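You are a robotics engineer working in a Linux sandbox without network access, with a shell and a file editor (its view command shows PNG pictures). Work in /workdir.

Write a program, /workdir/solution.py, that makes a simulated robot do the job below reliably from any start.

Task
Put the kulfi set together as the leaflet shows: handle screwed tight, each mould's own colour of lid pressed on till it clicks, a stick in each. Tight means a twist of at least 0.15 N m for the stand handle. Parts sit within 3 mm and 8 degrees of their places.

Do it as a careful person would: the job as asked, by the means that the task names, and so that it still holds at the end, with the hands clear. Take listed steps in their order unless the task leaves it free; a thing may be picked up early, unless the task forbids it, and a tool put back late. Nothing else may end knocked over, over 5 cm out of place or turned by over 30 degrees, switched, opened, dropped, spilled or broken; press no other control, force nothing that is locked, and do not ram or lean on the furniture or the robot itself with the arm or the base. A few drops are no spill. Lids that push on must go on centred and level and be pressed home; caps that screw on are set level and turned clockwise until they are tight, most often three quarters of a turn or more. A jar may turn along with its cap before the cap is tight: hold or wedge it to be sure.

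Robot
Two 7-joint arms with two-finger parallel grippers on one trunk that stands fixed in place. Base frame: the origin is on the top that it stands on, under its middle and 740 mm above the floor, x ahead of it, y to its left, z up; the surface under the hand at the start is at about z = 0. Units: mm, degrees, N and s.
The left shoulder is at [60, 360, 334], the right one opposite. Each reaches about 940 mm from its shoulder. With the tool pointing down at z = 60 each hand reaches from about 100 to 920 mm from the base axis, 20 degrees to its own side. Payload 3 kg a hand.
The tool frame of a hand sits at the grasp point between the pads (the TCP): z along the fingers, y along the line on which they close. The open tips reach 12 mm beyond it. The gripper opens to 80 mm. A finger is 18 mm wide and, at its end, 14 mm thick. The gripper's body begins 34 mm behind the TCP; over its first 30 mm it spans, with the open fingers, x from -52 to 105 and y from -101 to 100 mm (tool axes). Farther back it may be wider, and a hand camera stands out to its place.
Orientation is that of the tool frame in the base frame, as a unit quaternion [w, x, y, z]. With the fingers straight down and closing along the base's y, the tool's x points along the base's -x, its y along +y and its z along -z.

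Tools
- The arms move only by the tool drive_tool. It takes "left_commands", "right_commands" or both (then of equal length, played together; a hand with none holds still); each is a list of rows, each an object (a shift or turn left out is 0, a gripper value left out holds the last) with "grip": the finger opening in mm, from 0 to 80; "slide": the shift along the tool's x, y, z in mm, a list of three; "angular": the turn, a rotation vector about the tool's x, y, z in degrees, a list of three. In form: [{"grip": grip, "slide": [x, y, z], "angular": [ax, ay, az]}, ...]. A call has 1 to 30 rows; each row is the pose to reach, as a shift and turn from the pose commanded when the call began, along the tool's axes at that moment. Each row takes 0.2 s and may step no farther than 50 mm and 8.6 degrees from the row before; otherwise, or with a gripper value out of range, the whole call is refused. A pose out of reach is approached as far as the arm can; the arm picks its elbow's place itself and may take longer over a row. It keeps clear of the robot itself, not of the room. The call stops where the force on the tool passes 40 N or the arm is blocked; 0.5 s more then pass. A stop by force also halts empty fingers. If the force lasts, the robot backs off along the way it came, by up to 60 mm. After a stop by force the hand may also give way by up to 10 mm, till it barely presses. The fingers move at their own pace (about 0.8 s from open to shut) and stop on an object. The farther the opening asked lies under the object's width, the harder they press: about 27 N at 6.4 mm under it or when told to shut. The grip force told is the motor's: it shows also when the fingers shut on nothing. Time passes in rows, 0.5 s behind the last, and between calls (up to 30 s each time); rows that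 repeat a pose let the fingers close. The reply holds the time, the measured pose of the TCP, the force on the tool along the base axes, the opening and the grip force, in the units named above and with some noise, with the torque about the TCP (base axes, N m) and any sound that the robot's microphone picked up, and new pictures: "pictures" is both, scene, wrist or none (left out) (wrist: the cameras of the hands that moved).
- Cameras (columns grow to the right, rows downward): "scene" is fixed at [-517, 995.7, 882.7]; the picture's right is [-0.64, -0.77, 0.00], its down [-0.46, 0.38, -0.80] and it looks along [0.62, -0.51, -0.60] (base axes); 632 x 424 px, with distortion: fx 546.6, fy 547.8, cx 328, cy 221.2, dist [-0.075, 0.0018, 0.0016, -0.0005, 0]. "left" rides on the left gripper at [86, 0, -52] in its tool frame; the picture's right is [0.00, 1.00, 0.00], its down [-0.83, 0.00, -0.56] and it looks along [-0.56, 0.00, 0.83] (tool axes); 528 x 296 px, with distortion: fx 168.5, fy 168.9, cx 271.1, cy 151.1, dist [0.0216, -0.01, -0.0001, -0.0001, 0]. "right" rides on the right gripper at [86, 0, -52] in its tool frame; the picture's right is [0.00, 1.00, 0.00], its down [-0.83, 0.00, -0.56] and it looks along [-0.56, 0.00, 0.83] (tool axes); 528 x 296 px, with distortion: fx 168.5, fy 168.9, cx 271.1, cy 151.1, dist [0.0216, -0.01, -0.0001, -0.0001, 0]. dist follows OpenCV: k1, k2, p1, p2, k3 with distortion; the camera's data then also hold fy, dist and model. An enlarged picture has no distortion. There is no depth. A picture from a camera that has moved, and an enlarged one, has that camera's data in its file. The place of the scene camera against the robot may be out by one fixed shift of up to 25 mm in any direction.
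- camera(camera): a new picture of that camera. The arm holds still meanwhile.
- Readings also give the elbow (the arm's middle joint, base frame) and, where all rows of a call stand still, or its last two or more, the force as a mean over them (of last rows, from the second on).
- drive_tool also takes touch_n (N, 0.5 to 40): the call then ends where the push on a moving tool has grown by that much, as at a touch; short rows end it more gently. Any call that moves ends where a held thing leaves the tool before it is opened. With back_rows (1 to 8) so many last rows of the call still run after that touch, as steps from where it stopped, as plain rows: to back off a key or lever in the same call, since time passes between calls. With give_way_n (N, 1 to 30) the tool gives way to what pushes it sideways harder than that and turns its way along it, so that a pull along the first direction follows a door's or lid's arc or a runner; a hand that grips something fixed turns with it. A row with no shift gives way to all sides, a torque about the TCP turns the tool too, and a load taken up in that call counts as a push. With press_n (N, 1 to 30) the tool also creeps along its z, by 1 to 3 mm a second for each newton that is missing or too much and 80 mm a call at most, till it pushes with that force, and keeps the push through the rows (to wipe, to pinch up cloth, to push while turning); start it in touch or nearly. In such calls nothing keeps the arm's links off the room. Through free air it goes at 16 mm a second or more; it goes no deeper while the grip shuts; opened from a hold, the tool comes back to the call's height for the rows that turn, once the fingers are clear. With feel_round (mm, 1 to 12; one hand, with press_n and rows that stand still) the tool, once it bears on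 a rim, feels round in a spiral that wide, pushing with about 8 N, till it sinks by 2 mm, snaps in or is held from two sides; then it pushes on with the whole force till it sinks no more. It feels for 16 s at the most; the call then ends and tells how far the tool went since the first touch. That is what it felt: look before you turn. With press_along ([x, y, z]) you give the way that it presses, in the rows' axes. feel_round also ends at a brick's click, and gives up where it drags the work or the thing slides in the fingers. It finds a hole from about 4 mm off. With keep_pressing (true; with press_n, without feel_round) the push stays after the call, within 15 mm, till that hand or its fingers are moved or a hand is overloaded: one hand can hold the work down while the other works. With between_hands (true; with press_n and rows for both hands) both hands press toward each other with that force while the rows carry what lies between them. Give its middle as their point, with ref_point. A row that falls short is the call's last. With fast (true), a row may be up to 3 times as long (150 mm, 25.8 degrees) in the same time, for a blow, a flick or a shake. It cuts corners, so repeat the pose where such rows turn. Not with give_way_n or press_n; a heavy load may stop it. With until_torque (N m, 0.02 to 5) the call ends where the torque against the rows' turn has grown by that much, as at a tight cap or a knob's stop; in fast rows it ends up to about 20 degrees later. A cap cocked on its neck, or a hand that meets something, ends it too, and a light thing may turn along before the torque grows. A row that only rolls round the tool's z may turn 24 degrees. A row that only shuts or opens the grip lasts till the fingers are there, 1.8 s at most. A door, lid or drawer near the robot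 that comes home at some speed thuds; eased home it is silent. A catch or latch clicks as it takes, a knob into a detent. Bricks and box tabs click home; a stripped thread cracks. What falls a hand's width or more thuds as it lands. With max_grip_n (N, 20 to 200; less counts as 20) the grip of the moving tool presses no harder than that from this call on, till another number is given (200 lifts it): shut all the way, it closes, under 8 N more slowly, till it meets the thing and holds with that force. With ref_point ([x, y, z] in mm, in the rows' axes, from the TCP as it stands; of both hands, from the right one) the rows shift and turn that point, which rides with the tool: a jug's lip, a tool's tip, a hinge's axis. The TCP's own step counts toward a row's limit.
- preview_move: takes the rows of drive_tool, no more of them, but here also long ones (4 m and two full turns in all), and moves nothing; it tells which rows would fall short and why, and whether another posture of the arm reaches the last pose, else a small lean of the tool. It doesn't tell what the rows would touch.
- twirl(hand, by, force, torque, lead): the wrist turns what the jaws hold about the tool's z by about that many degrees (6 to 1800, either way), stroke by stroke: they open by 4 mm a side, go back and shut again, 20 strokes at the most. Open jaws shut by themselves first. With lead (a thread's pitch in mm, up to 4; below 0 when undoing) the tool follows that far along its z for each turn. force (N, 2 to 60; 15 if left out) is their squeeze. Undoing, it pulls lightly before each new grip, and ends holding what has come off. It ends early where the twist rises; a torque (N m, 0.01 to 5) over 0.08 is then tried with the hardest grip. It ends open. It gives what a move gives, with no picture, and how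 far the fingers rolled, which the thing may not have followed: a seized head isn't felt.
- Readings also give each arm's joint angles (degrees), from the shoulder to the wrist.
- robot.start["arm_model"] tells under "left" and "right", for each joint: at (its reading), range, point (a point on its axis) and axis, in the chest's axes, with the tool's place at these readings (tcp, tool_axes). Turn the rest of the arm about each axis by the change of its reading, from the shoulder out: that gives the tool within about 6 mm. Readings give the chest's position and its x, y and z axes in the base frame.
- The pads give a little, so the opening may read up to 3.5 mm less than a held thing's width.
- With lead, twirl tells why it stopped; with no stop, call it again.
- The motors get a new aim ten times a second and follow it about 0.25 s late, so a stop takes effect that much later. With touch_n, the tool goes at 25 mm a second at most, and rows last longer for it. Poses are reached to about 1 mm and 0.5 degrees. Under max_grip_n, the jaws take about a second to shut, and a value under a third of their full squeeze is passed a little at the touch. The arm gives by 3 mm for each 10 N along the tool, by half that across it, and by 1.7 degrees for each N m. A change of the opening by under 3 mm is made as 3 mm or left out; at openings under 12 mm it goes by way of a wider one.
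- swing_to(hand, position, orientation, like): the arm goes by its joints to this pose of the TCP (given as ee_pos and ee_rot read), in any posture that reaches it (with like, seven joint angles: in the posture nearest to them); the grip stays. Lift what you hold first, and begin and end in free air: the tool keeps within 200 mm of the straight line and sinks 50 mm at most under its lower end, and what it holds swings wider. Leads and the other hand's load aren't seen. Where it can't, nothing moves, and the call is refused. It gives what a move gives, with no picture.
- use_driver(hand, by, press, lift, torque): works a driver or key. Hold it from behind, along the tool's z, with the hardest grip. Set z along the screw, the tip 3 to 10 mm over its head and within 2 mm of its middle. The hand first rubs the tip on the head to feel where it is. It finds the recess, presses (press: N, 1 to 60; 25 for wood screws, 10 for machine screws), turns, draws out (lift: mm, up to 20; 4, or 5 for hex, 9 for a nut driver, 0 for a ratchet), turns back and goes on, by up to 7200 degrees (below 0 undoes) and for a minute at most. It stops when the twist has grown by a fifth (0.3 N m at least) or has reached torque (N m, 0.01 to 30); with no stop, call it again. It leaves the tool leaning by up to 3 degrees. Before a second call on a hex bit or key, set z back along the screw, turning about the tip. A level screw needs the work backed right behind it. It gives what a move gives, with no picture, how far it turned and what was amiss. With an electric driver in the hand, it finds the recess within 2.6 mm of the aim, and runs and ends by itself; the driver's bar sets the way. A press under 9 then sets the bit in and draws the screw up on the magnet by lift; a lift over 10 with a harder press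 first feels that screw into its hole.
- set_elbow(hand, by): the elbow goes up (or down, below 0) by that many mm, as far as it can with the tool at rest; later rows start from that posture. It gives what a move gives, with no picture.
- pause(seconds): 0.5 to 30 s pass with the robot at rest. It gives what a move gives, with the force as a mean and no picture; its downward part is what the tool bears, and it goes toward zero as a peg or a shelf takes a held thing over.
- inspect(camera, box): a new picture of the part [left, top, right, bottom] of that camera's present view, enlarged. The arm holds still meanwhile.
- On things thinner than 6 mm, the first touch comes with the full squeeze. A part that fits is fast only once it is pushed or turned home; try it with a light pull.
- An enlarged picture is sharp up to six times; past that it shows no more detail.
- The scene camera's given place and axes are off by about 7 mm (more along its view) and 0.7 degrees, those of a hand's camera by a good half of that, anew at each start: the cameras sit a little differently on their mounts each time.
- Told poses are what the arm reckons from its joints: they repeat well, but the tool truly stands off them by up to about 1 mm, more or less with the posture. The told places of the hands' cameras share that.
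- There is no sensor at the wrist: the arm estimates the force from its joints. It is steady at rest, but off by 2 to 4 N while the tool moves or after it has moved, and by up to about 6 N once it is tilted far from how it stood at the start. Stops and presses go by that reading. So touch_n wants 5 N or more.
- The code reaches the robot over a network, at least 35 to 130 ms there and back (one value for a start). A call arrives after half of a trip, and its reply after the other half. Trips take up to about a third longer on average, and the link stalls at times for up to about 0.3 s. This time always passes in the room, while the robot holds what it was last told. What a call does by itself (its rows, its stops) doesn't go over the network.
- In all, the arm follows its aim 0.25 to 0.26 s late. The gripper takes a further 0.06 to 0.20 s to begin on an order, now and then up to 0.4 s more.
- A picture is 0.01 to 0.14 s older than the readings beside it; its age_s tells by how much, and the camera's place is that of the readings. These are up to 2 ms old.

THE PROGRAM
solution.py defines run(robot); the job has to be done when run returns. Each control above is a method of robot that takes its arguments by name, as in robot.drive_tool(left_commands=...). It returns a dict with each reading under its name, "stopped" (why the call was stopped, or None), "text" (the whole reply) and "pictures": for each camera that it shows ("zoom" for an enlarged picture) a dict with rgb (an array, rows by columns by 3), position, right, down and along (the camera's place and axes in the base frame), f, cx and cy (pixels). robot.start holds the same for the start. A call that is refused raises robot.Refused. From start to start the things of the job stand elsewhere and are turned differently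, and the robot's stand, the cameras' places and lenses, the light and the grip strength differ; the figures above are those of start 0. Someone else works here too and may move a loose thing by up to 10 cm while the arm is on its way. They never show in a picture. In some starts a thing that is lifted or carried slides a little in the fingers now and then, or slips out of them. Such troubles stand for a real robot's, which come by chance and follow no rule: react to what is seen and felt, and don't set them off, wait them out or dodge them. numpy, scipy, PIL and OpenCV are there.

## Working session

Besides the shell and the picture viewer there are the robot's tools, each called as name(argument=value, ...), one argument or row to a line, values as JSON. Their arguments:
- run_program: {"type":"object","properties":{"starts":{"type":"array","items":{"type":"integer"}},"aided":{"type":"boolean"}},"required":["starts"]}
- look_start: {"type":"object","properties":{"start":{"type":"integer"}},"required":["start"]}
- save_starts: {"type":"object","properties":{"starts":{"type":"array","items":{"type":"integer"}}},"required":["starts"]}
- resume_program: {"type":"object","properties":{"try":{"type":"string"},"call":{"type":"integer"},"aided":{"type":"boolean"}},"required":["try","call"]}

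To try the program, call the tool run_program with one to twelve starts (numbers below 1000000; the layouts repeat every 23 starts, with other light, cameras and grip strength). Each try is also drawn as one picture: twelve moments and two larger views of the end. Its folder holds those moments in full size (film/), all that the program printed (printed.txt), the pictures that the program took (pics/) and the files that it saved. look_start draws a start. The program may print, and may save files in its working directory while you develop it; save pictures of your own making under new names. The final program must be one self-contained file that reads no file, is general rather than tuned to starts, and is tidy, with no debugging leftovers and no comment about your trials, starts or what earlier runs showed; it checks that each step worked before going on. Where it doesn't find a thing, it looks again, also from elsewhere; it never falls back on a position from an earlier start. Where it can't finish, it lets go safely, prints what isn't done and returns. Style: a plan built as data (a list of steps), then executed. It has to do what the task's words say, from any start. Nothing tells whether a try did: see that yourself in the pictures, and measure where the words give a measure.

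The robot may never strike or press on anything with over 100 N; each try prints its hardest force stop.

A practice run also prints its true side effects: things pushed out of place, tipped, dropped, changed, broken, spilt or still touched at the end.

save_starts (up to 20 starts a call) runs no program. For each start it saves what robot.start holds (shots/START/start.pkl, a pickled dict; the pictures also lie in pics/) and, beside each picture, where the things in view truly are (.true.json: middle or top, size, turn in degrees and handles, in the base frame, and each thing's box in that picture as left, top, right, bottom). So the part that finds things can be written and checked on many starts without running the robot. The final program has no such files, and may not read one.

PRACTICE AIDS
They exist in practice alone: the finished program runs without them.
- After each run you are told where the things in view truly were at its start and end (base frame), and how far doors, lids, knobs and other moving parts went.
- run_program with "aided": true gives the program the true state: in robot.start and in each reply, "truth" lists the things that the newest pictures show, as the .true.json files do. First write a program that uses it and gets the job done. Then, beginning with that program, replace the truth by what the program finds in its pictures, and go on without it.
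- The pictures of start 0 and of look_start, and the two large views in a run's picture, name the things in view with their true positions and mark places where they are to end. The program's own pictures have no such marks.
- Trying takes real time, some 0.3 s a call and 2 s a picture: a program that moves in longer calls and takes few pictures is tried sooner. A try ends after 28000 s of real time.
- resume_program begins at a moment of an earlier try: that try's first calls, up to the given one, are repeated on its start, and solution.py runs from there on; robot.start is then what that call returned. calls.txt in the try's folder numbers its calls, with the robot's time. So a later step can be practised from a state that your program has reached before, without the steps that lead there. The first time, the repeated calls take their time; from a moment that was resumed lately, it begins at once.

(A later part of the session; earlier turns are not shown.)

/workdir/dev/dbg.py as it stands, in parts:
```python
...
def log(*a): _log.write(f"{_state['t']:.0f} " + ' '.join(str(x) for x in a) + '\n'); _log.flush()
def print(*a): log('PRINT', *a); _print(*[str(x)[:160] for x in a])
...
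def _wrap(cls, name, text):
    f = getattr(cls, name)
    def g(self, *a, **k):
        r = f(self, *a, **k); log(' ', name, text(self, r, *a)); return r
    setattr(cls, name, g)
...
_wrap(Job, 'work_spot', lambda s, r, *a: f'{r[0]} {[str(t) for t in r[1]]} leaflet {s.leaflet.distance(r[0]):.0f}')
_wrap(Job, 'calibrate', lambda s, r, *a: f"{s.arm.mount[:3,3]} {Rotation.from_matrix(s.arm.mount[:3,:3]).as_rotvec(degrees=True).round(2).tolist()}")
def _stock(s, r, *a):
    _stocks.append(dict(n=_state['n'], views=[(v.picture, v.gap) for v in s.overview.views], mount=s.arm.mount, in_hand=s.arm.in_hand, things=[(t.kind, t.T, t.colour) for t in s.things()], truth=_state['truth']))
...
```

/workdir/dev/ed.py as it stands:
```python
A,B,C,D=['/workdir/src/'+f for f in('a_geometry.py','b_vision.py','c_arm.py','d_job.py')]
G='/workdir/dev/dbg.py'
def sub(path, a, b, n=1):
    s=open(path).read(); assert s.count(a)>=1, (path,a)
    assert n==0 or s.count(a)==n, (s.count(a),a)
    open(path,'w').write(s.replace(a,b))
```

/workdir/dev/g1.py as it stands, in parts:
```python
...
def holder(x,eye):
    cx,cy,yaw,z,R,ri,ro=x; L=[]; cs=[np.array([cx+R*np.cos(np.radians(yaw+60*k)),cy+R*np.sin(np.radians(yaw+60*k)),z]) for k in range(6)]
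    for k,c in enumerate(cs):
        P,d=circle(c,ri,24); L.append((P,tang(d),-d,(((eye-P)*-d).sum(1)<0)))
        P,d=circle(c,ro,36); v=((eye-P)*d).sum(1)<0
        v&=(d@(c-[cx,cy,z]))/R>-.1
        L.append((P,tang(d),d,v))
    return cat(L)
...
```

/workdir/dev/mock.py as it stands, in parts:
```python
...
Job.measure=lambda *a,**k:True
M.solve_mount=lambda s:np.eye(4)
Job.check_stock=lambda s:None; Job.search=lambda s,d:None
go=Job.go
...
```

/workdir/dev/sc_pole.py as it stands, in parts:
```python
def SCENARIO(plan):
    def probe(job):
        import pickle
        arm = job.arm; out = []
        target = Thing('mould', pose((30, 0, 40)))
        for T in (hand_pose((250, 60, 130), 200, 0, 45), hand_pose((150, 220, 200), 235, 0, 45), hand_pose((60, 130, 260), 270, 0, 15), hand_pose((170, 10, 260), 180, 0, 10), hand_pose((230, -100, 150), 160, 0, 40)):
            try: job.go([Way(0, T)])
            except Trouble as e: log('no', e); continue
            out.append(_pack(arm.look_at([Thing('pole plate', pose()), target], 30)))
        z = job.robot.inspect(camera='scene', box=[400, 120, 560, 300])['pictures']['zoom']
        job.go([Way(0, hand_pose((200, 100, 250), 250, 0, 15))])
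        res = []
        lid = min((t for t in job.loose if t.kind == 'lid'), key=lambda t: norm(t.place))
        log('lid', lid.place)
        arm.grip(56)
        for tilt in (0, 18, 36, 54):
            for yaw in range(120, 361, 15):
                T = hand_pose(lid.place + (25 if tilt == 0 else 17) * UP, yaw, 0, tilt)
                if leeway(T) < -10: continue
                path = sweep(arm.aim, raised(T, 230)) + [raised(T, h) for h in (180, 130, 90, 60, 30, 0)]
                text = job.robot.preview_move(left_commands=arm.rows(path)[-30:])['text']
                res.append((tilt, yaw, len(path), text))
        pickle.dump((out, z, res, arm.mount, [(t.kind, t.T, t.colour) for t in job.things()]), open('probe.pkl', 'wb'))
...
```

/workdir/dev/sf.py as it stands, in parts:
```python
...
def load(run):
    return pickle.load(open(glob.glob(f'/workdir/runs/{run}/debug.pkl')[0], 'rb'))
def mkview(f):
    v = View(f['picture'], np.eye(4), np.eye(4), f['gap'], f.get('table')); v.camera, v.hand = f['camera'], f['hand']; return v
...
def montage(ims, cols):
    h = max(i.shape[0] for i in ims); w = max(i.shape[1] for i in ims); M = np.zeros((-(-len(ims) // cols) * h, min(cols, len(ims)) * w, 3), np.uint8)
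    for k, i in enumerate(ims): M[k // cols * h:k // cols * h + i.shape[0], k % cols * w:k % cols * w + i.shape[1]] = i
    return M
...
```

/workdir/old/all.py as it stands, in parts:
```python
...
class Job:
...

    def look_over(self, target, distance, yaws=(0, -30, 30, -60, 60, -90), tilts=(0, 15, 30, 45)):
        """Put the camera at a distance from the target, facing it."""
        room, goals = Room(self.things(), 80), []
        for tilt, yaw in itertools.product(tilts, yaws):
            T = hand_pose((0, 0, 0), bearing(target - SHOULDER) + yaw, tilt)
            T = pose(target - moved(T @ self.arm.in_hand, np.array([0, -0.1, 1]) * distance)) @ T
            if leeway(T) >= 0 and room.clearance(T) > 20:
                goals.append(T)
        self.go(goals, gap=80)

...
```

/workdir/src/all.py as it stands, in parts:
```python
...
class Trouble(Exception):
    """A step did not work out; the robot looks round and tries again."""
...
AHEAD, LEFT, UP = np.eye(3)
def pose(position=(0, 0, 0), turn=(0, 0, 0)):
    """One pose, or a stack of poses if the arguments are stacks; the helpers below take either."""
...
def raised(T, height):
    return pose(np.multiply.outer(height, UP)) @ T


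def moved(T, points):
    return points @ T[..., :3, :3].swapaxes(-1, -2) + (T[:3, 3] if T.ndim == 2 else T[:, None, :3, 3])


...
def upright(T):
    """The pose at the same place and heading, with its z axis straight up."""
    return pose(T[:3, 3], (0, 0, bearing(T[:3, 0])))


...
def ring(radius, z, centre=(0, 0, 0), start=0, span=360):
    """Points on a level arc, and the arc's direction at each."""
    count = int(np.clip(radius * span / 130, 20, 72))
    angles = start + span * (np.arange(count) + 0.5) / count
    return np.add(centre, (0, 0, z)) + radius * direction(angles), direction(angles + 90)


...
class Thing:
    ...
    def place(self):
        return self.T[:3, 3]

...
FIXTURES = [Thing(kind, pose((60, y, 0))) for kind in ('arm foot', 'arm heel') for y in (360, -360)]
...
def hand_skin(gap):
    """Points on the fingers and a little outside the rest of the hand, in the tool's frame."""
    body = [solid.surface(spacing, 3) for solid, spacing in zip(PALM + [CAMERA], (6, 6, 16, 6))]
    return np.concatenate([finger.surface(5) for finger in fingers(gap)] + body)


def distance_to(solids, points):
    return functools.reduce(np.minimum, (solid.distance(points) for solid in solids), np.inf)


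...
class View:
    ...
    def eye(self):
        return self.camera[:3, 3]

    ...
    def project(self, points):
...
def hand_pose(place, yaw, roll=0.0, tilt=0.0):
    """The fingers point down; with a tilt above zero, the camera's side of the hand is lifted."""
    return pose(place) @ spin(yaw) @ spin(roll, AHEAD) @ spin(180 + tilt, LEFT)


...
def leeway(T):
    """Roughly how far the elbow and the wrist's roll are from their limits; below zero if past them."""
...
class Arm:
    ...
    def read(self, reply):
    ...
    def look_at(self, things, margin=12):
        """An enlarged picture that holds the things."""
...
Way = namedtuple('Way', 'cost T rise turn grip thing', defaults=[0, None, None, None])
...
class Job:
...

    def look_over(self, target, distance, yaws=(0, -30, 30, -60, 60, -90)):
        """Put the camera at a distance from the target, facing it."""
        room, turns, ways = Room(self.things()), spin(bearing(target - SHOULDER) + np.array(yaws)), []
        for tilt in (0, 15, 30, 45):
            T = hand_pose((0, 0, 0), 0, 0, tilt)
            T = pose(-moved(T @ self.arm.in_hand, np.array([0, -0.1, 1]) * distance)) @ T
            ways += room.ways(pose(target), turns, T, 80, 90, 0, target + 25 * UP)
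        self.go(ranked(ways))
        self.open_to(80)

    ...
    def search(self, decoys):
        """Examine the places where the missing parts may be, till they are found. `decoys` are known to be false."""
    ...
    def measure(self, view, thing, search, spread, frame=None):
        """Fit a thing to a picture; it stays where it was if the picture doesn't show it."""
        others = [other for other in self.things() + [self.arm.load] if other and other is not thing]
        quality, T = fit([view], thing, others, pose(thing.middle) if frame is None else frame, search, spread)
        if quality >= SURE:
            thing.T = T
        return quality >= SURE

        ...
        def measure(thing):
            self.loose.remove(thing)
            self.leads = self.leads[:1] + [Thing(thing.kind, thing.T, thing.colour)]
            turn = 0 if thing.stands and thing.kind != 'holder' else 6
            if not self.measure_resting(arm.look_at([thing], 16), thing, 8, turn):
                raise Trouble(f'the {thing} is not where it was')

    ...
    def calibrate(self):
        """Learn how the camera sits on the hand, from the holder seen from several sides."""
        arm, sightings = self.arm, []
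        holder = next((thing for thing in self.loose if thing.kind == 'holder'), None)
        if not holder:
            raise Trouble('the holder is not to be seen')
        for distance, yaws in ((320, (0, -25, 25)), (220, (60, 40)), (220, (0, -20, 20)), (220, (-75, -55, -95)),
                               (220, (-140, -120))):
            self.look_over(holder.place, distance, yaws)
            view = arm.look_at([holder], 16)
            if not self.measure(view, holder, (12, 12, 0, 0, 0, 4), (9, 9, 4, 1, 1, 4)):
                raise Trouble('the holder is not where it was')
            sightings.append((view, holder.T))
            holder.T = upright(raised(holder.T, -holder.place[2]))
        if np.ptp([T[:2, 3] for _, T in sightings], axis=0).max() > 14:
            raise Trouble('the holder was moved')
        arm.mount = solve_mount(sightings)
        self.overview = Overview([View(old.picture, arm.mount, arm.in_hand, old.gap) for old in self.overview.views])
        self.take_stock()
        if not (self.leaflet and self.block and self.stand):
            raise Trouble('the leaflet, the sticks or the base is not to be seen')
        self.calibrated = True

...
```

```bash
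cd /workdir && grep -n -A22 "def solve_mount" old/b_vision.py; grep -n -A26 "def calibrate" old/d_job.py; grep -h calibrate runs/020*/log.txt | cut -c1-150; cat > v/k6.py <<'EOF'
import sys; sys.path.insert(0,'/workdir/dev')
from sf import *
np.set_printoptions(precision=2)
D=load('021_start11'); print(D['stocks'][1]['mount'][:3,3], Rotation.from_matrix(D['stocks'][1]['mount'][:3,:3]).as_rotvec(degrees=True))
EOF
python3 v/k6.py
```

```text
124:def solve_mount(sightings):
125-    """The camera's offset from its told pose, from (view, holder pose) pairs of one standing holder."""
126-    seen = []
127-    for view, T in sightings:
128-        points, normals = view.outline([Thing('holder', T)], [])
129-        offsets, sure = view.snap(points, normals, 0.6)
130-        rays = points + offsets[:, None] * normals - view.eye
131-        planes = unit(np.cross(rays, np.cross(normals, rays))) @ view.camera[:3, :3]
132-        seen.append((view.told, moved(inv(T), points), planes * sure[:, None]))
133-
134-    def misfit(x):
135-        mount, T = pose(x[:3], x[3:6]), sightings[0][1] @ pose(x[6:9], x[9:])
136-        gaps = [(moved(inv(told @ mount) @ T, points) * planes).sum(1) for told, points, planes in seen]
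137-        return np.concatenate(gaps + [0.05 * x[:3], 0.3 * x[3:6]])
138-
139-    x = least_squares(misfit, np.zeros(12), loss='soft_l1', f_scale=0.2).x
140-    return pose(x[:3], x[3:6])
141-
142-
143-COLOURS = ('pink', 'green', 'yellow', 'white', 'black', 'wood', 'table')
144-
145-
146-def colour_maps(image, table):
438:    def calibrate(self):
439-        """Learn how the camera sits on the hand, from the holder seen from several sides."""
440-        arm, sightings = self.arm, []
441-        holder = next((thing for thing in self.loose if thing.kind == 'holder'), None)
442-        if not holder:
443-            raise Trouble('the holder is not to be seen')
444-        for distance, yaws, tilts in ((320, (0, -25, 25), (0, 15, 30)), (220, (60, 40, 20), (0, 15, 30)),
445-                                      (220, (0, -20, 20), (25, 15)), (220, (-75, -55, -95), (0, 15, 30)),
446-                                      (220, (-140, -120, -100), (0, 15, 30))):
447-            self.look_over(holder.place, distance, yaws, tilts)
448-            view = arm.look_at([holder], 16)
449-            if not self.measure(view, [holder], (12, 12, 0, 0, 0, 4), (9, 9, 4, 1, 1, 4)):
450-                raise Trouble('the holder is not where it was')
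451-            sightings.append((view, holder.T))
452-            holder.T = upright(raised(holder.T, -holder.place[2]))
453-        if np.ptp([T[:2, 3] for _, T in sightings], axis=0).max() > 14:
454-            raise Trouble('the holder was moved')
455-        arm.mount = solve_mount(sightings)
456-        self.leaflet, self.block, self.stand, self.loose = None, None, {}, []
457-        self.overview = Overview([View(old.picture, arm.mount, arm.in_hand, old.gap) for old in self.overview.views])
458-        self.take_stock()
459-
460-    def work_spot(self, least, wanted):
461-        """The best place for the stand at `least` so far from the arm, and the loose things in the way there."""
462-        start = self.stand['base'].place
463-        others = self.things(but=self.stand.values())
464-        movable = [thing for thing in self.loose if thing.kind != 'stick' or thing.fallen]
23 STEP #21 calibrate the camera cpu 6
23 STEP #21 calibrate the camera cpu 6
22 STEP #21 calibrate the camera cpu 6
23 STEP #21 calibrate the camera cpu 6
[  4.66  10.01 -13.51] [-0.01 -0.73  0.39]
```

```bash
cd /workdir && cat > /tmp/e.py <<'EOF'
import sys; sys.path.insert(0,'/workdir/dev')
from ed import *
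sub(B, '''    """The camera's offset from its told pose, from (view, holder pose) pairs of one standing holder."""''',
'''    """The camera's offset from its told pose, and the misfit left, from (view, pose) pairs of one standing holder."""''')
sub(B, '''        mount, T = pose(x[:3], x[3:6]), sightings[0][1] @ pose(x[6:9], x[9:])
        gaps = [(moved(inv(told @ mount) @ T, points) * planes).sum(1) for told, points, planes in seen]
        return np.concatenate(gaps + [0.05 * x[:3], 0.3 * x[3:6]])

    x = least_squares(misfit, np.zeros(12), loss='soft_l1', f_scale=0.2).x
    return pose(x[:3], x[3:6])
''', '''        mount, T = pose(x[:3], x[3:6]), sightings[0][1] @ pose(x[6:9], x[9:])
        gaps = [(moved(inv(told @ mount) @ T, points) * planes).sum(1) for told, points, planes in seen]
        return np.concatenate(gaps + [0.05 * x[:3], 0.3 * x[3:6], np.full(10, 0.15 * T[2, 3])])

    result = least_squares(misfit, np.zeros(12), loss='soft_l1', f_scale=0.2)
    return pose(result.x[:3], result.x[3:6]), np.quantile(abs(result.fun), 0.9)
''')
sub(D, '''    def look_over(self, target, distance, yaws=(0, -30, 30, -60, 60, -90)):''', '''    def look_over(self, target, distance, yaws=(0, -30, 30, -60, 60, -90), tilts=(0, 15, 30, 45)):''')
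sub(D, "        for tilt in (0, 15, 30, 45):\n", "        for tilt in tilts:\n")
sub(D, '''        for distance, yaws in ((320, (0, -25, 25)), (220, (60, 40)), (220, (0, -20, 20)), (220, (-75, -55, -95)),
                               (220, (-140, -120))):
            self.look_over(holder.place, distance, yaws)
            view = arm.look_at([holder], 16)
            if not self.measure(view, holder, (12, 12, 0, 0, 0, 4), (9, 9, 4, 1, 1, 4)):
                raise Trouble('the holder is not where it was')
            sightings.append((view, holder.T))
            holder.T = upright(raised(holder.T, -holder.place[2]))
        if np.ptp([T[:2, 3] for _, T in sightings], axis=0).max() > 14:
            raise Trouble('the holder was moved')
        arm.mount = solve_mount(sightings)
''', '''        for standpoint in ((320, (0, -25, 25)), (220, (60, 40)), (220, (0, -20, 20), (25, 15)),
                           (220, (-75, -55, -95)), (220, (-140, -120))):
            self.look_over(holder.place, *standpoint)
            view = arm.look_at([holder], 16)
            if not self.measure(view, holder, (13, 13, 3, 0, 0, 4), (9, 9, 5, 1, 1, 4)):
                raise Trouble('the holder is not where it was')
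            sightings.append((view, holder.T))
            holder.T = upright(holder.T)
        mount, misfit = solve_mount(sightings)
        if misfit > 0.8:
            raise Trouble('the holder was moved')
        arm.mount = mount
''')
sub(G, "_wrap(Job, 'calibrate', lambda s, r, *a: f\"{s.arm.mount[:3,3]} {Rotation.from_matrix(s.arm.mount[:3,:3]).as_rotvec(degrees=True).round(2).tolist()}\")\n",
"""_solve = solve_mount
def solve_mount(sightings):
    T, e = _solve(sightings); log('  mount', T[:3, 3], Rotation.from_matrix(T[:3,:3]).as_rotvec(degrees=True).round(2).tolist(), f'misfit {e:.2f}'); return T, e
""")
sub('/workdir/dev/mock.py', "M.solve_mount=lambda s:np.eye(4)", "M.solve_mount=lambda s:(np.eye(4),0)")
sub('/workdir/dev/sc_pole.py', "hand_pose((250, 60, 130), 200, 0, 45), hand_pose((150, 220, 200), 235, 0, 45), hand_pose((60, 130, 260), 270, 0, 15), hand_pose((170, 10, 260), 180, 0, 10), hand_pose((230, -100, 150), 160, 0, 40)):\n",
 "hand_pose((250, 60, 130), 200, 0, 45), hand_pose((190, 60, 200), 205, 0, 30), hand_pose((40, 110, 260), 270, 0, 35), hand_pose((170, 10, 260), 180, 0, 10), hand_pose((230, -100, 150), 165, 0, 40)):\n            if leeway(T) < 0: log('leeway', leeway(T)); continue\n")
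sub('/workdir/dev/sc_pole.py', "job.go([Way(0, hand_pose((200, 100, 250), 250, 0, 15))])", "job.go([Way(0, hand_pose((220, 30, 250), 250, 0, 15))])")
EOF
python3 /tmp/e.py; dev/build 99 dev/sc_pole.py
```

```text
1593 src/all.py
```

run_program(
  starts=[11,2],
  aided=true,
)

```text
start 11: the program ran to its end; ended at 94 s after 123 calls; force stops 0; side effects: none; picture: runs/022_start11/film.png
truly, at the start (base frame, mm): kulfi stand base middle [356.0, 348.0, 37.0], turned -126.0 degrees; mould holder middle [459.0, 152.0, 11.0], turned -120.0 degrees; kulfi mould middle [412.0, 576.0, 43.0], turned -144.0 degrees; bamboo stick middle [112.0, 219.0, 67.0], turned -147.0 degrees; kulfi mould middle [460.0, 508.0, 43.0], turned -120.0 degrees; bamboo stick middle [84.0, 201.0, 67.0], turned -147.0 degrees; kulfi mould middle [564.0, 529.0, 43.0], turned -129.0 degrees; bamboo stick middle [55.0, 182.0, 67.0], turned -147.0 degrees; kulfi mould middle [710.0, 392.0, 43.0], turned -138.0 degrees; bamboo stick middle [26.0, 164.0, 67.0], turned -147.0 degrees; kulfi mould middle [618.0, 616.0, 43.0], turned -107.0 degrees; bamboo stick middle [-2.0, 146.0, 67.0], turned -147.0 degrees; kulfi mould middle [649.0, 465.0, 43.0], turned -102.0 degrees; bamboo stick middle [-31.0, 127.0, 67.0], turned -147.0 degrees; stand handle middle [490.0, 568.0, 44.0], turned -154.0 degrees; mould lid middle [215.0, 226.0, 10.0], turned -148.0 degrees
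truly, at the end (base frame, mm): kulfi stand base middle [356.0, 348.0, 37.0], turned -126.0 degrees; mould holder middle [459.0, 152.0, 11.0], turned -120.0 degrees; kulfi mould middle [412.0, 576.0, 43.0], turned -144.0 degrees; bamboo stick middle [112.0, 219.0, 67.0], turned -147.0 degrees; kulfi mould middle [460.0, 508.0, 43.0], turned -120.0 degrees; bamboo stick middle [84.0, 201.0, 67.0], turned -147.0 degrees; kulfi mould middle [564.0, 529.0, 43.0], turned -129.0 degrees; bamboo stick middle [55.0, 182.0, 67.0], turned -147.0 degrees; kulfi mould middle [710.0, 392.0, 43.0], turned -138.0 degrees; bamboo stick middle [26.0, 164.0, 67.0], turned -147.0 degrees; kulfi mould middle [618.0, 616.0, 43.0], turned -107.0 degrees; bamboo stick middle [-2.0, 146.0, 67.0], turned -147.0 degrees; kulfi mould middle [649.0, 465.0, 43.0], turned -102.0 degrees; bamboo stick middle [-31.0, 127.0, 67.0], turned -147.0 degrees; stand handle middle [490.0, 568.0, 44.0], turned -154.0 degrees; mould lid middle [215.0, 226.0, 10.0], turned -148.0 degrees
The kulfi set is put together.

start 2: the program ran to its end; ended at 92 s after 123 calls; force stops 0; side effects: none; picture: runs/022_start2/film.png
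truly, at the start (base frame, mm): kulfi stand base middle [288.0, 269.0, 37.0], turned -131.0 degrees; mould holder middle [426.0, 115.0, 11.0], turned -128.0 degrees; kulfi mould middle [481.0, 323.0, 43.0], turned -101.0 degrees; bamboo stick middle [36.0, 169.0, 67.0], turned -167.0 degrees; kulfi mould middle [415.0, 455.0, 43.0], turned -158.0 degrees; bamboo stick middle [3.0, 162.0, 67.0], turned -167.0 degrees; kulfi mould middle [518.0, 468.0, 43.0], turned -151.0 degrees; bamboo stick middle [-30.0, 154.0, 67.0], turned -167.0 degrees; kulfi mould middle [611.0, 420.0, 43.0], turned -143.0 degrees; bamboo stick middle [-63.0, 146.0, 67.0], turned -167.0 degrees; kulfi mould middle [551.0, 386.0, 43.0], turned -159.0 degrees; bamboo stick middle [-96.0, 139.0, 67.0], turned -167.0 degrees; kulfi mould middle [670.0, 355.0, 43.0], turned -162.0 degrees; bamboo stick middle [-130.0, 131.0, 67.0], turned -167.0 degrees; stand handle middle [459.0, 514.0, 44.0], turned -102.0 degrees; mould lid middle [185.0, 176.0, 10.0], turned -135.0 degrees
truly, at the end (base frame, mm): kulfi stand base middle [288.0, 269.0, 37.0], turned -131.0 degrees; mould holder middle [426.0, 115.0, 11.0], turned -128.0 degrees; kulfi mould middle [481.0, 323.0, 43.0], turned -101.0 degrees; bamboo stick middle [36.0, 169.0, 67.0], turned -167.0 degrees; kulfi mould middle [415.0, 455.0, 43.0], turned -158.0 degrees; bamboo stick middle [3.0, 162.0, 67.0], turned -167.0 degrees; kulfi mould middle [518.0, 468.0, 43.0], turned -151.0 degrees; bamboo stick middle [-30.0, 154.0, 67.0], turned -167.0 degrees; kulfi mould middle [611.0, 420.0, 43.0], turned -143.0 degrees; bamboo stick middle [-63.0, 146.0, 67.0], turned -167.0 degrees; kulfi mould middle [551.0, 386.0, 43.0], turned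 -159.0 degrees; bamboo stick middle [-96.0, 139.0, 67.0], turned -167.0 degrees; kulfi mould middle [670.0, 355.0, 43.0], turned -162.0 degrees; bamboo stick middle [-130.0, 131.0, 67.0], turned -167.0 degrees; stand handle middle [459.0, 514.0, 44.0], turned -102.0 degrees; mould lid middle [185.0, 176.0, 10.0], turned -135.0 degrees
The kulfi set is put together.
```

```bash
cd /workdir; for n in 11 2; do grep -v " go " runs/022_start$n/log.txt | cut -c1-300  | head -24; echo; done
```

```text
0 STEP #0 lift the right arm out of the way cpu 0
5 STEP #2 find the parts cpu 0
26   take_stock 0 missing {} l-(653,-23) bw(42,177) bw(354,348) lp(84,60) ly(168,30) lp(213,228) lg(252,126) lg(264,9) mp(411,573) mg(618,612) hw(456,153) mg(459,507) my(564,528) ly(147,123) mp(705,387) my(648,462) hb(489,564)
26 STEP #21 calibrate the camera cpu 1
34   fit0 #24 holder q=0.98 d=[ 1.1 -1.8  0.5] [ 0.4 -0.3 -0.4] | err [-1.9 -0.8  0.5] tilt 0/0 yaw -0.4
38   fit1 #27 holder q=0.97 d=[ 0.7 -1.4  0.1] [ 0.4 -0.  -0. ] | err [-1.1 -2.1  0.6] tilt 0/0 yaw -0.5
42   fit2 #30 holder q=0.97 d=[-1.4  1.1  0.1] [ 0.1 -0.4 -0.1] | err [-2.5 -0.9  0.7] tilt 0/0 yaw -0.6
46   fit3 #33 holder q=0.97 d=[-0.4  1.6 -0.3] [ 0.1 -0.4  0.1] | err [-2.8  0.7  0.4] tilt 0/0 yaw -0.5
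50   fit4 #36 holder q=0.98 d=[1.8 1.3 0.1] [-0.3 -0.2  0. ] | err [-0.9  2.1  0.5] tilt 0/0 yaw -0.5
50   mount [3.4 0.3 1.6] [0.09, -0.39, -0.1] misfit 0.18
50   take_stock 1 missing {} l-(653,-23) bw(42,177) bw(354,348) lp(84,60) ly(168,30) lp(213,228) lg(252,126) lg(264,9) mg(459,507) hw(456,150) mg(618,612) my(564,528) ly(147,123) mp(408,573) mp(702,387) my(645,462) hb(489,567)
50 STEP #36 probe cpu 8
87 lid [84. 60.  0.]
88   preview left hand would fall short: row 23, 24, 25, 26 (row 23: the arm would meet the robot's body; short by 29.0 mm and 0.0 degrees; no clear posture reaches the last pose from here; it does with the tool t
88   preview left hand would fall short: row 21, 22, 23, 24 (row 21: the arm would meet the robot's body; short by 11.0 mm and 0.0 degrees; no clear posture reaches the last pose from here; it does with the tool t
88   preview left hand would fall short: row 21, 22 (row 21: the arm would meet the robot's body; short by 6.0 mm and 0.0 degrees; no clear posture reaches the last pose from here; it does with the tool turned by 
88   preview left hand would fall short: row 12, 13, 14 (row 12: the arm would meet the robot's body; short by 27.0 mm and 0.0 degrees; no clear posture reaches the last pose from here; it does with the tool turne
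88   preview left hand would fall short: row 12, 13, 14, 15 (row 12: the arm would meet the robot's body; short by 29.0 mm and 0.0 degrees; no clear posture reaches the last pose from here; it does with the tool t
88   preview left hand would fall short: row 14, 15, 16, 17 (row 14: the arm would meet the robot's body; short by 13.0 mm and 0.0 degrees; no clear posture reaches the last pose from here; it does with the tool t
88   preview left hand would fall short: row 18, 19 (row 18: the arm would meet the robot's body; short by 6.0 mm and 0.0 degrees; no clear posture reaches the last pose from here; it does with the tool turned by 
88   preview left hand would fall short: row 21, 22, 23, 24, 25, 26 (row 21: joint 2, 4 at its end (1 is at the shoulder); short by 24.0 mm and 0.0 degrees; no clear posture reaches the last pose from here; it doe
88   preview left hand would fall short: row 20, 21, 22, 23, 24 (row 20: the arm would meet the robot's body; short by 28.0 mm and 0.0 degrees; no clear posture reaches the last pose from here; it does with the to
88   preview left hand would fall short: row 19, 20, 21, 22 (row 19: the arm would meet the robot's body; short by 30.0 mm and 0.0 degrees; no clear posture reaches the last pose from here; it does with the tool t
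88   preview left hand would fall short: row 18, 19, 20 (row 18: the arm would meet the robot's body; short by 14.0 mm and 0.0 degrees; no clear posture reaches the last pose from here; it does with the tool turne

0 STEP #0 lift the right arm out of the way cpu 0
5 STEP #2 find the parts cpu 0
25   take_stock 0 missing {} l-(650,7) bw(-36,150) bw(285,270) lp(60,81) ly(180,93) ly(111,-120) my(516,468) lp(189,174) lg(279,-15) lg(183,-72) mg(414,456) mg(549,387) hw(423,117) my(666,354) mp(477,324) mp(612,417) hb(459,516)
25 STEP #21 calibrate the camera cpu 1
33   fit0 #24 holder q=0.98 d=[ 9.5 -5.7 -8.9] [ 0.3  0.4 -2.8] | err [ 6.5 -3.7 -8.9] tilt 0/0 yaw 0.2
37   fit1 #27 holder q=0.98 d=[0.9 5.3 0.3] [-0.   0.4  0. ] | err [ 7.3  1.6 -8.6] tilt 0/0 yaw 0.2
41   fit2 #30 holder q=0.98 d=[-3.1 -5.6 -1.9] [0.4 0.2 0. ] | err [  4.2  -4.  -10.5] tilt 0/0 yaw 0.2
45   fit3 #33 holder q=0.97 d=[-2.9 -5.1  1.5] [ 0.5 -0.  -0. ] | err [ 1.3 -9.  -9. ] tilt 0/1 yaw 0.2
49   fit4 #36 holder q=0.97 d=[-8.5  3.2  0.2] [ 0.4 -0.5 -0. ] | err [-7.2 -5.6 -8.8] tilt 0/1 yaw 0.2
49   mount [ -1.9  -2.7 -12.6] [-0.35, 0.07, 0.15] misfit 0.22
49   take_stock 1 missing {} l-(659,-2) bw(-45,153) bw(285,270) ly(102,-126) lp(183,177) ly(174,93) my(516,468) lg(276,-18) lp(57,81) hw(426,114) my(666,354) lg(180,-78) mg(552,387) mg(414,456) mp(477,324) hb(459,516) mp(618,417)
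49 STEP #36 probe cpu 8
85 lid [57. 81.  0.]
86   preview left hand would fall short: row 22, 23, 24, 25, 26 (row 22: the arm would meet the robot's body; short by 38.0 mm and 0.0 degrees; no clear posture reaches the last pose from here; it does with the to
86   preview left hand would fall short: row 20, 21, 22, 23, 24 (row 20: the arm would meet the robot's body; short by 42.0 mm and 0.0 degrees; no clear posture reaches the last pose from here; it does with the to
86   preview left hand would fall short: row 18, 19, 20, 21, 22 (row 18: the arm would meet the robot's body; short by 12.0 mm and 0.0 degrees; no clear posture reaches the last pose from here; it does with the to
86   preview left hand would fall short: row 19, 20 (row 19: the arm would meet the robot's body; short by 15.0 mm and 0.0 degrees; no clear posture reaches the last pose from here; it does with the tool turned by
86   preview left hand would fall short: row 18 (row 18: the arm would meet the robot's body; short by 20.0 mm and 0.0 degrees; another posture of the arm reaches the last pose)
86   preview left hand would fall short: row 16 (row 16: the arm would meet the robot's body; short by 20.0 mm and 0.0 degrees; another posture of the arm reaches the last pose)
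86   preview left hand would fall short: row 14 (row 14: the arm would meet the robot's body; short by 15.0 mm and 0.0 degrees; another posture of the arm reaches the last pose)
86   preview left hand would fall short: row 13 (row 13: the arm would meet the robot's body; short by 20.0 mm and 0.0 degrees; another posture of the arm reaches the last pose)
86   preview left hand would fall short: row 13 (row 13: the arm would meet the robot's body; short by 20.0 mm and 0.0 degrees; another posture of the arm reaches the last pose)
86   preview left hand would fall short: row 13 (row 13: the arm would meet the robot's body; short by 20.0 mm and 0.0 degrees; another posture of the arm reaches the last pose)
86   preview left hand would fall short: row 13 (row 13: the arm would meet the robot's body; short by 20.0 mm and 0.0 degrees; another posture of the arm reaches the last pose)
```

```bash
cd /workdir && cat > v/k7.py <<'EOF'
import sys,re; sys.path.insert(0,'/workdir/dev')
from sf import *
ims=[]
for n in (11,2):
    out,z,res,mount,things=pickle.load(open(f'runs/022_start{n}/probe.pkl','rb'))
    lid=min((T for k,T,c in things if k=='lid'),key=lambda T:norm(T[:3,3]))[:3,3]
    for tilt in (0,18,36,54):
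        s=''
        for t,yaw,L,text in res:
            if t!=tilt: continue
            T=hand_pose(lid+(25 if tilt==0 else 17)*UP,yaw,0,tilt); H=moved(T,hand_skin(56)); d=distance_to(FIXTURES[4:],H).min()
            m=re.search(r'fall short: row ([\d, ]+)',text); rows=[int(x) for x in m.group(1).replace(',',' ').split()] if m else []
            s+=f" {yaw}:{d:.0f}"+(''.join('x' if min(L,30)-5+k in rows else '.' for k in range(6)))
        print(n,tilt,s)
    if n==11:
        for w in out:
            v=mkview(w); im=cv2.resize(v.picture['rgb'][...,::-1].copy(),None,fx=1.3,fy=1.3); ims.append(im)
        ims.append(cv2.resize(z['rgb'][...,::-1],None,fx=.9,fy=.9))
cv2.imwrite('v/a.png',montage(ims,3)); print([i.shape for i in ims])
EOF
python3 v/k7.py
```

```text
11 0  120:-43..xxxx 135:-43..xxxx 150:-25....xx 165:-18...... 180:-18...... 195:-15...... 210:-13...... 225:-15...... 240:-15...... 255:-15...... 270:-12...... 285:-31...xxx 300:-43..xxxx 315:-43..xxxx 330:-25....xx 345:-18......
11 18  120:-44xxxxxx 135:-43.xxxxx 150:-41..xxxx 165:-27...xxx 180:-20.....x 195:-20.....x 210:-20.....x 225:-21.....x 240:-20.....x 255:-20.....x 270:-30...xxx 285:-43.xxxxx 300:-44..xxxx 315:-37....xx 330:-20...... 345:-17...... 360:-2......
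11 36  120:-32xxxxxx 135:-43xxxxxx 150:-40xxxxxx 165:-43xxxxxx 180:-34xxxxxx 195:-30xxxxxx 210:-37xxxxxx 225:-38.xxxxx 240:-29.xxxxx 255:-38.xxxxx 270:-43.xxxxx 285:-38.xxxxx 300:-43..xxxx 315:-25....xx 330:-11...... 345:2...... 360:10......
11 54  120:-21xxxxxx 135:-43xxxxxx 150:-35xxxxxx 165:-34xxxxxx 180:-40xxxxxx 195:-43xxxxxx 210:-42xxxxxx 225:-43xxxxxx 240:-43xxxxxx 255:-40xxxxxx 270:-33xxxxxx 285:-38.xxxxx 300:-40...xxx 315:-14.....x 330:6...... 345:10...... 360:12......
2 0  120:-26.xxxxx 135:-44.xxxxx 150:-42.xxxxx 165:-32....xx 180:-18.....x 195:-18.....x 210:-18.....x 225:-7.....x 240:-6.....x 255:-7.....x 270:-4.....x 285:-8.....x 300:-26.xxxxx 315:-42.xxxxx 330:-42.xxxxx 345:-32....xx
2 18  120:-12xxxxxx 135:-37xxxxxx 150:-43xxxxxx 165:-43.xxxxx 180:-33..xxxx 195:-20....xx 210:-20...xxx 225:-23...xxx 240:-22....xx 255:-22....xx 270:-18.....x 285:-27.xxxxx 300:-42xxxxxx 315:-42.xxxxx 330:-43..xxxx 345:-20....xx 360:-20......
2 36  120:-0xxxxxx 135:-25xxxxxx 150:-43xxxxxx 165:-36xxxxxx 180:-43xxxxxx 195:-40xxxxxx 210:-32xxxxxx 225:-42xxxxxx 240:-41xxxxxx 255:-29.xxxxx 270:-36xxxxxx 285:-44xxxxxx 300:-40xxxxxx 315:-42.xxxxx 330:-33....xx 345:-16.....x 360:0......
2 54  120:10xxxxxx 135:-14xxxxxx 150:-39xxxxxx 165:-36xxxxxx 180:-32xxxxxx 195:-38xxxxxx 210:-42xxxxxx 225:-43xxxxxx 240:-43xxxxxx 255:-44xxxxxx 270:-40xxxxxx 285:-34xxxxxx 300:-31xxxxxx 315:-42..xxxx 330:-22....xx 345:2...... 360:12......
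[(385, 686, 3), (385, 686, 3), (385, 686, 3), (385, 686, 3), (385, 686, 3), (379, 569, 3)]
```

View /workdir/v/a.png

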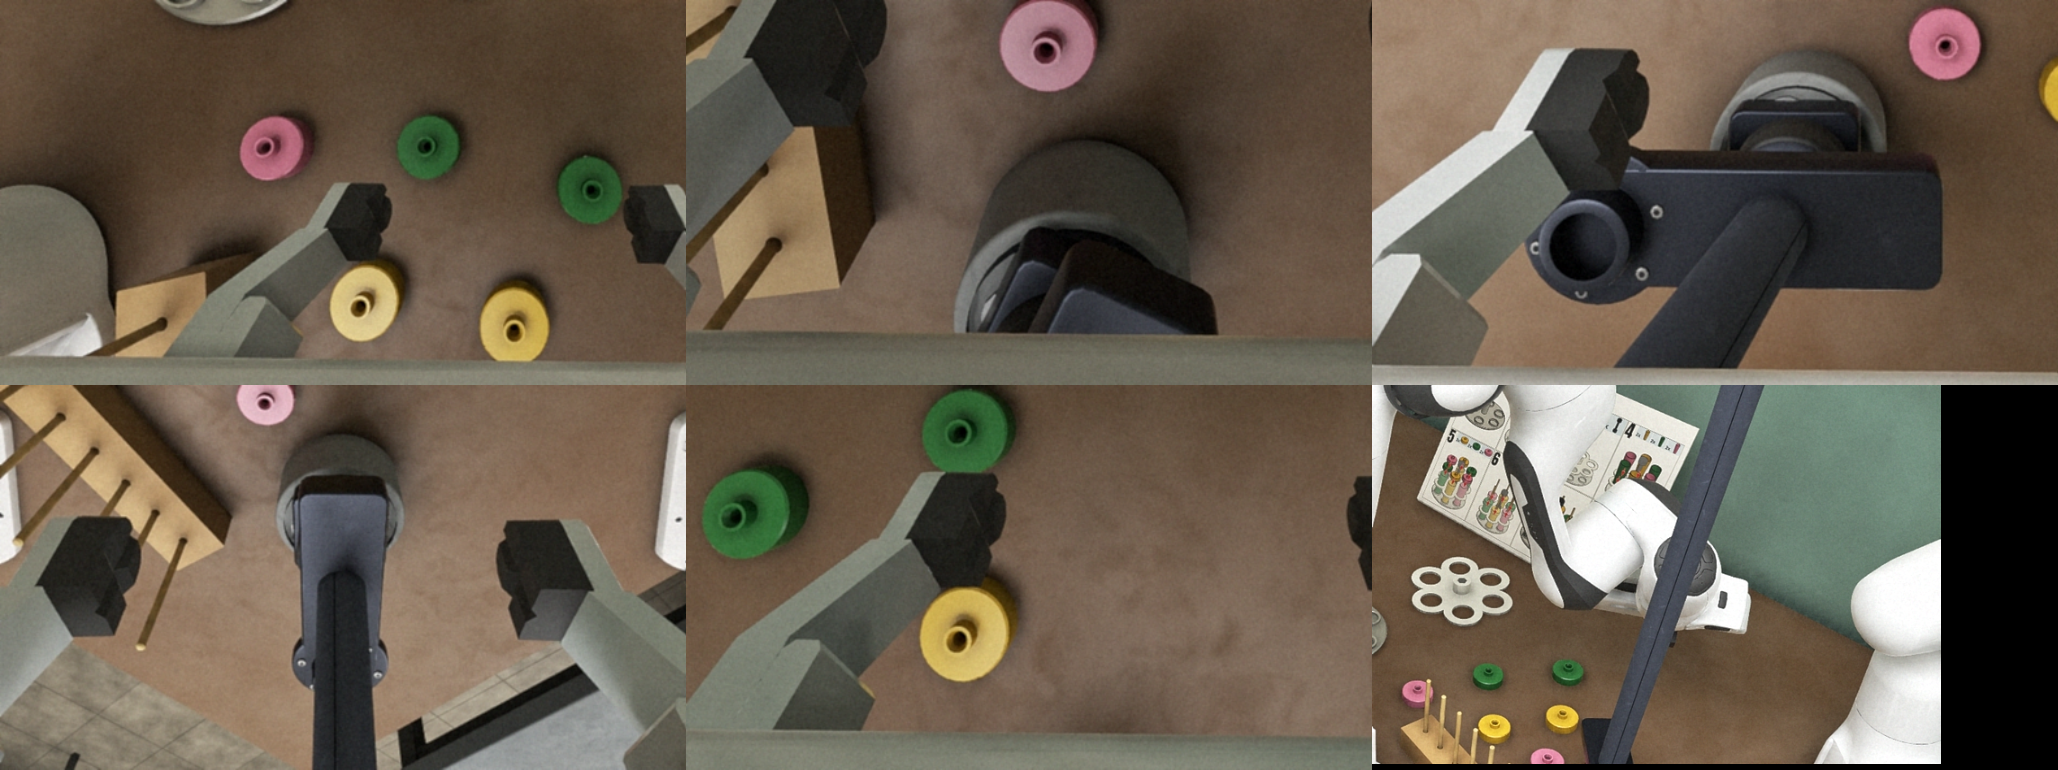

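```bash
cd /workdir && cat > v/k8.py <<'EOF'
import sys,re; sys.path.insert(0,'/workdir/dev')
from sf import *
exec(open('/workdir/v/polemodel.py').read())
ims=[]
for n,ks in ((11,(2,3)),(2,(1,2))):
    out,z,res,mount,things=pickle.load(open(f'runs/022_start{n}/probe.pkl','rb'))
    for k in ks:
        v=mkview(out[k]); sc=1.7; im=cv2.resize((255*(v.picture['rgb'][...,::-1]/255)**0.7).astype(np.uint8),None,fx=sc,fy=sc,interpolation=cv2.INTER_CUBIC)
        for col,P in LINES:
            cv2.polylines(im,[((v.project(np.array(P,float))+.5)*sc).astype(np.int32)],True,col,1,cv2.LINE_AA)
        ims.append(im)
cv2.imwrite('v/a.png',montage(ims,2))
EOF
cat > v/polemodel.py <<'EOF'
def rect(x0,x1,y,z): return [(x0,-y,z),(x1,-y,z),(x1,y,z),(x0,y,z)]
LINES=[((0,255,255),rect(-115,78,30,135)),((0,160,255),rect(-115,78,30,95)),((0,255,0),ring(45,0)[0]),((255,255,0),ring(45,100)[0]),((255,0,255),ring(20,135)[0])]
EOF
python3 v/k8.py
```

```text
(no output)
```

View /workdir/v/a.png

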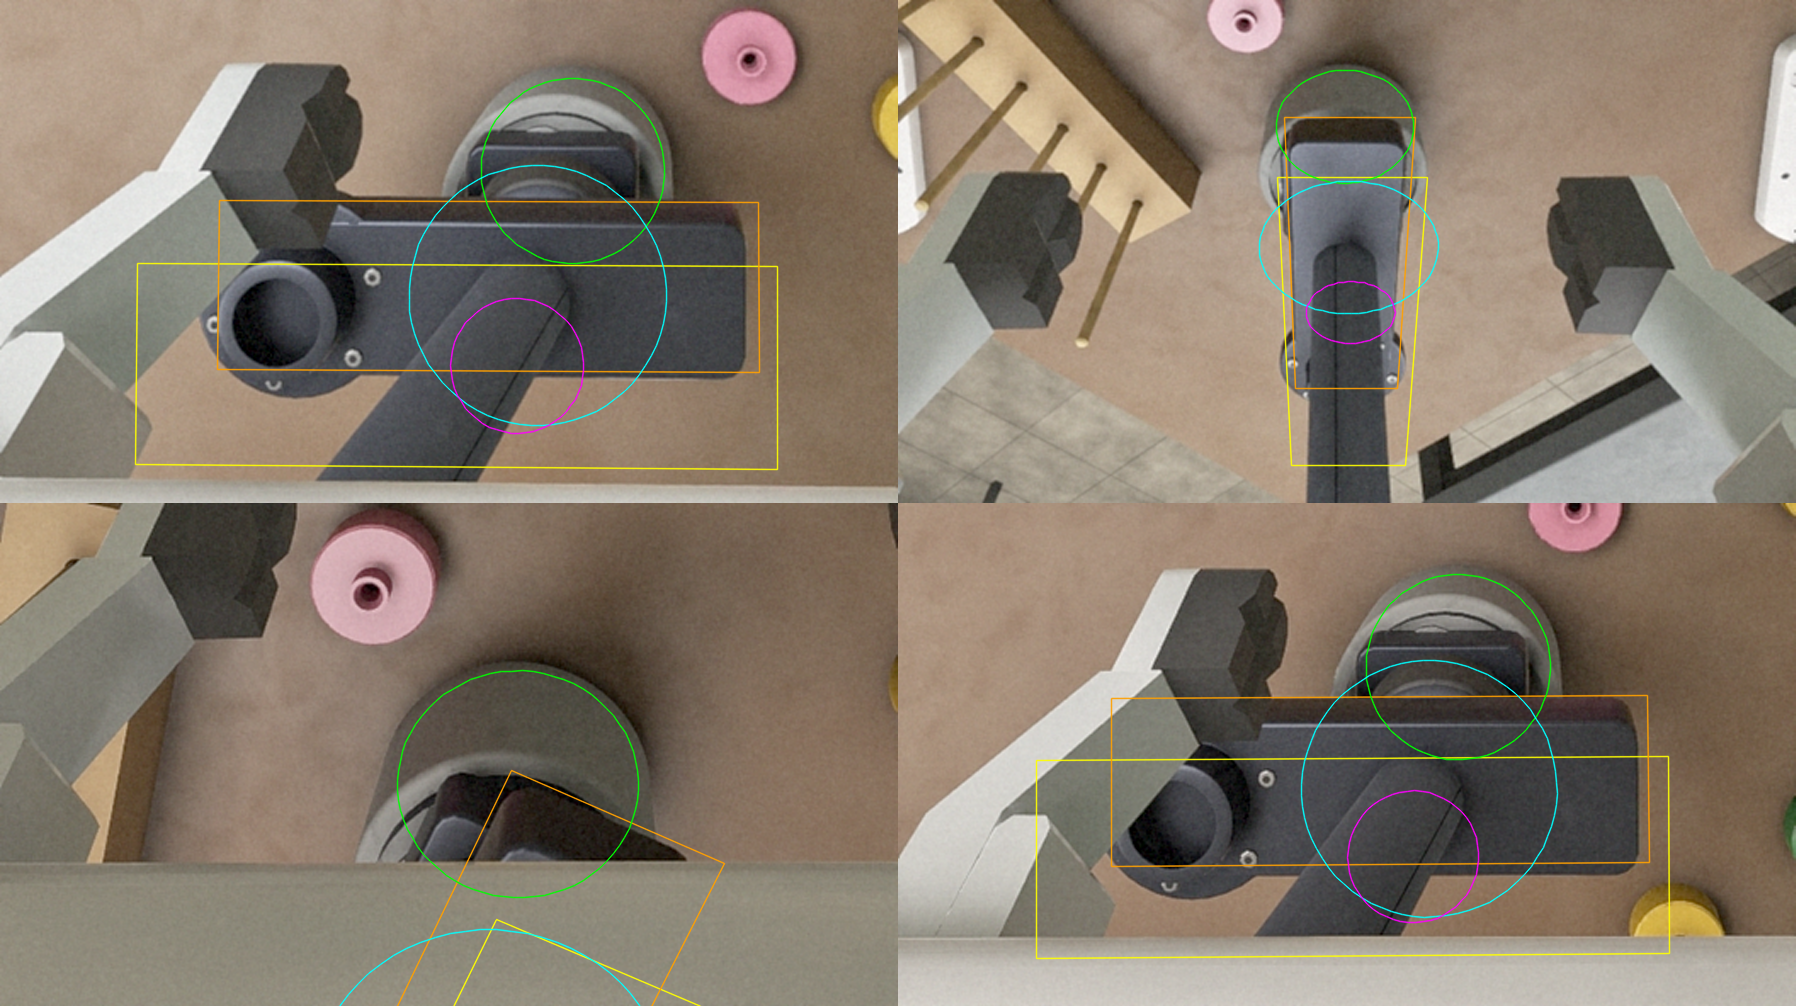

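```bash
cd /workdir && cat > v/polemodel.py <<'EOF'
def rect(x0,x1,y,z): return [(x0,-y,z),(x1,-y,z),(x1,y,z),(x0,y,z)]
LINES=[((0,255,255),rect(-115,70,25.5,104)),((0,160,255),rect(-115,70,25.5,84)),((0,255,0),ring(50,0)[0]),((255,255,0),ring(50,35)[0]),((255,0,255),ring(15,104)[0]),((0,0,255),rect(-33,33,33,58)),((255,0,0),ring(30,104,(-88,0,0))[0]),((255,0,0),ring(17,125,(-88,0,0))[0])]
EOF
python3 v/k8.py
```

```text
(no output)
```

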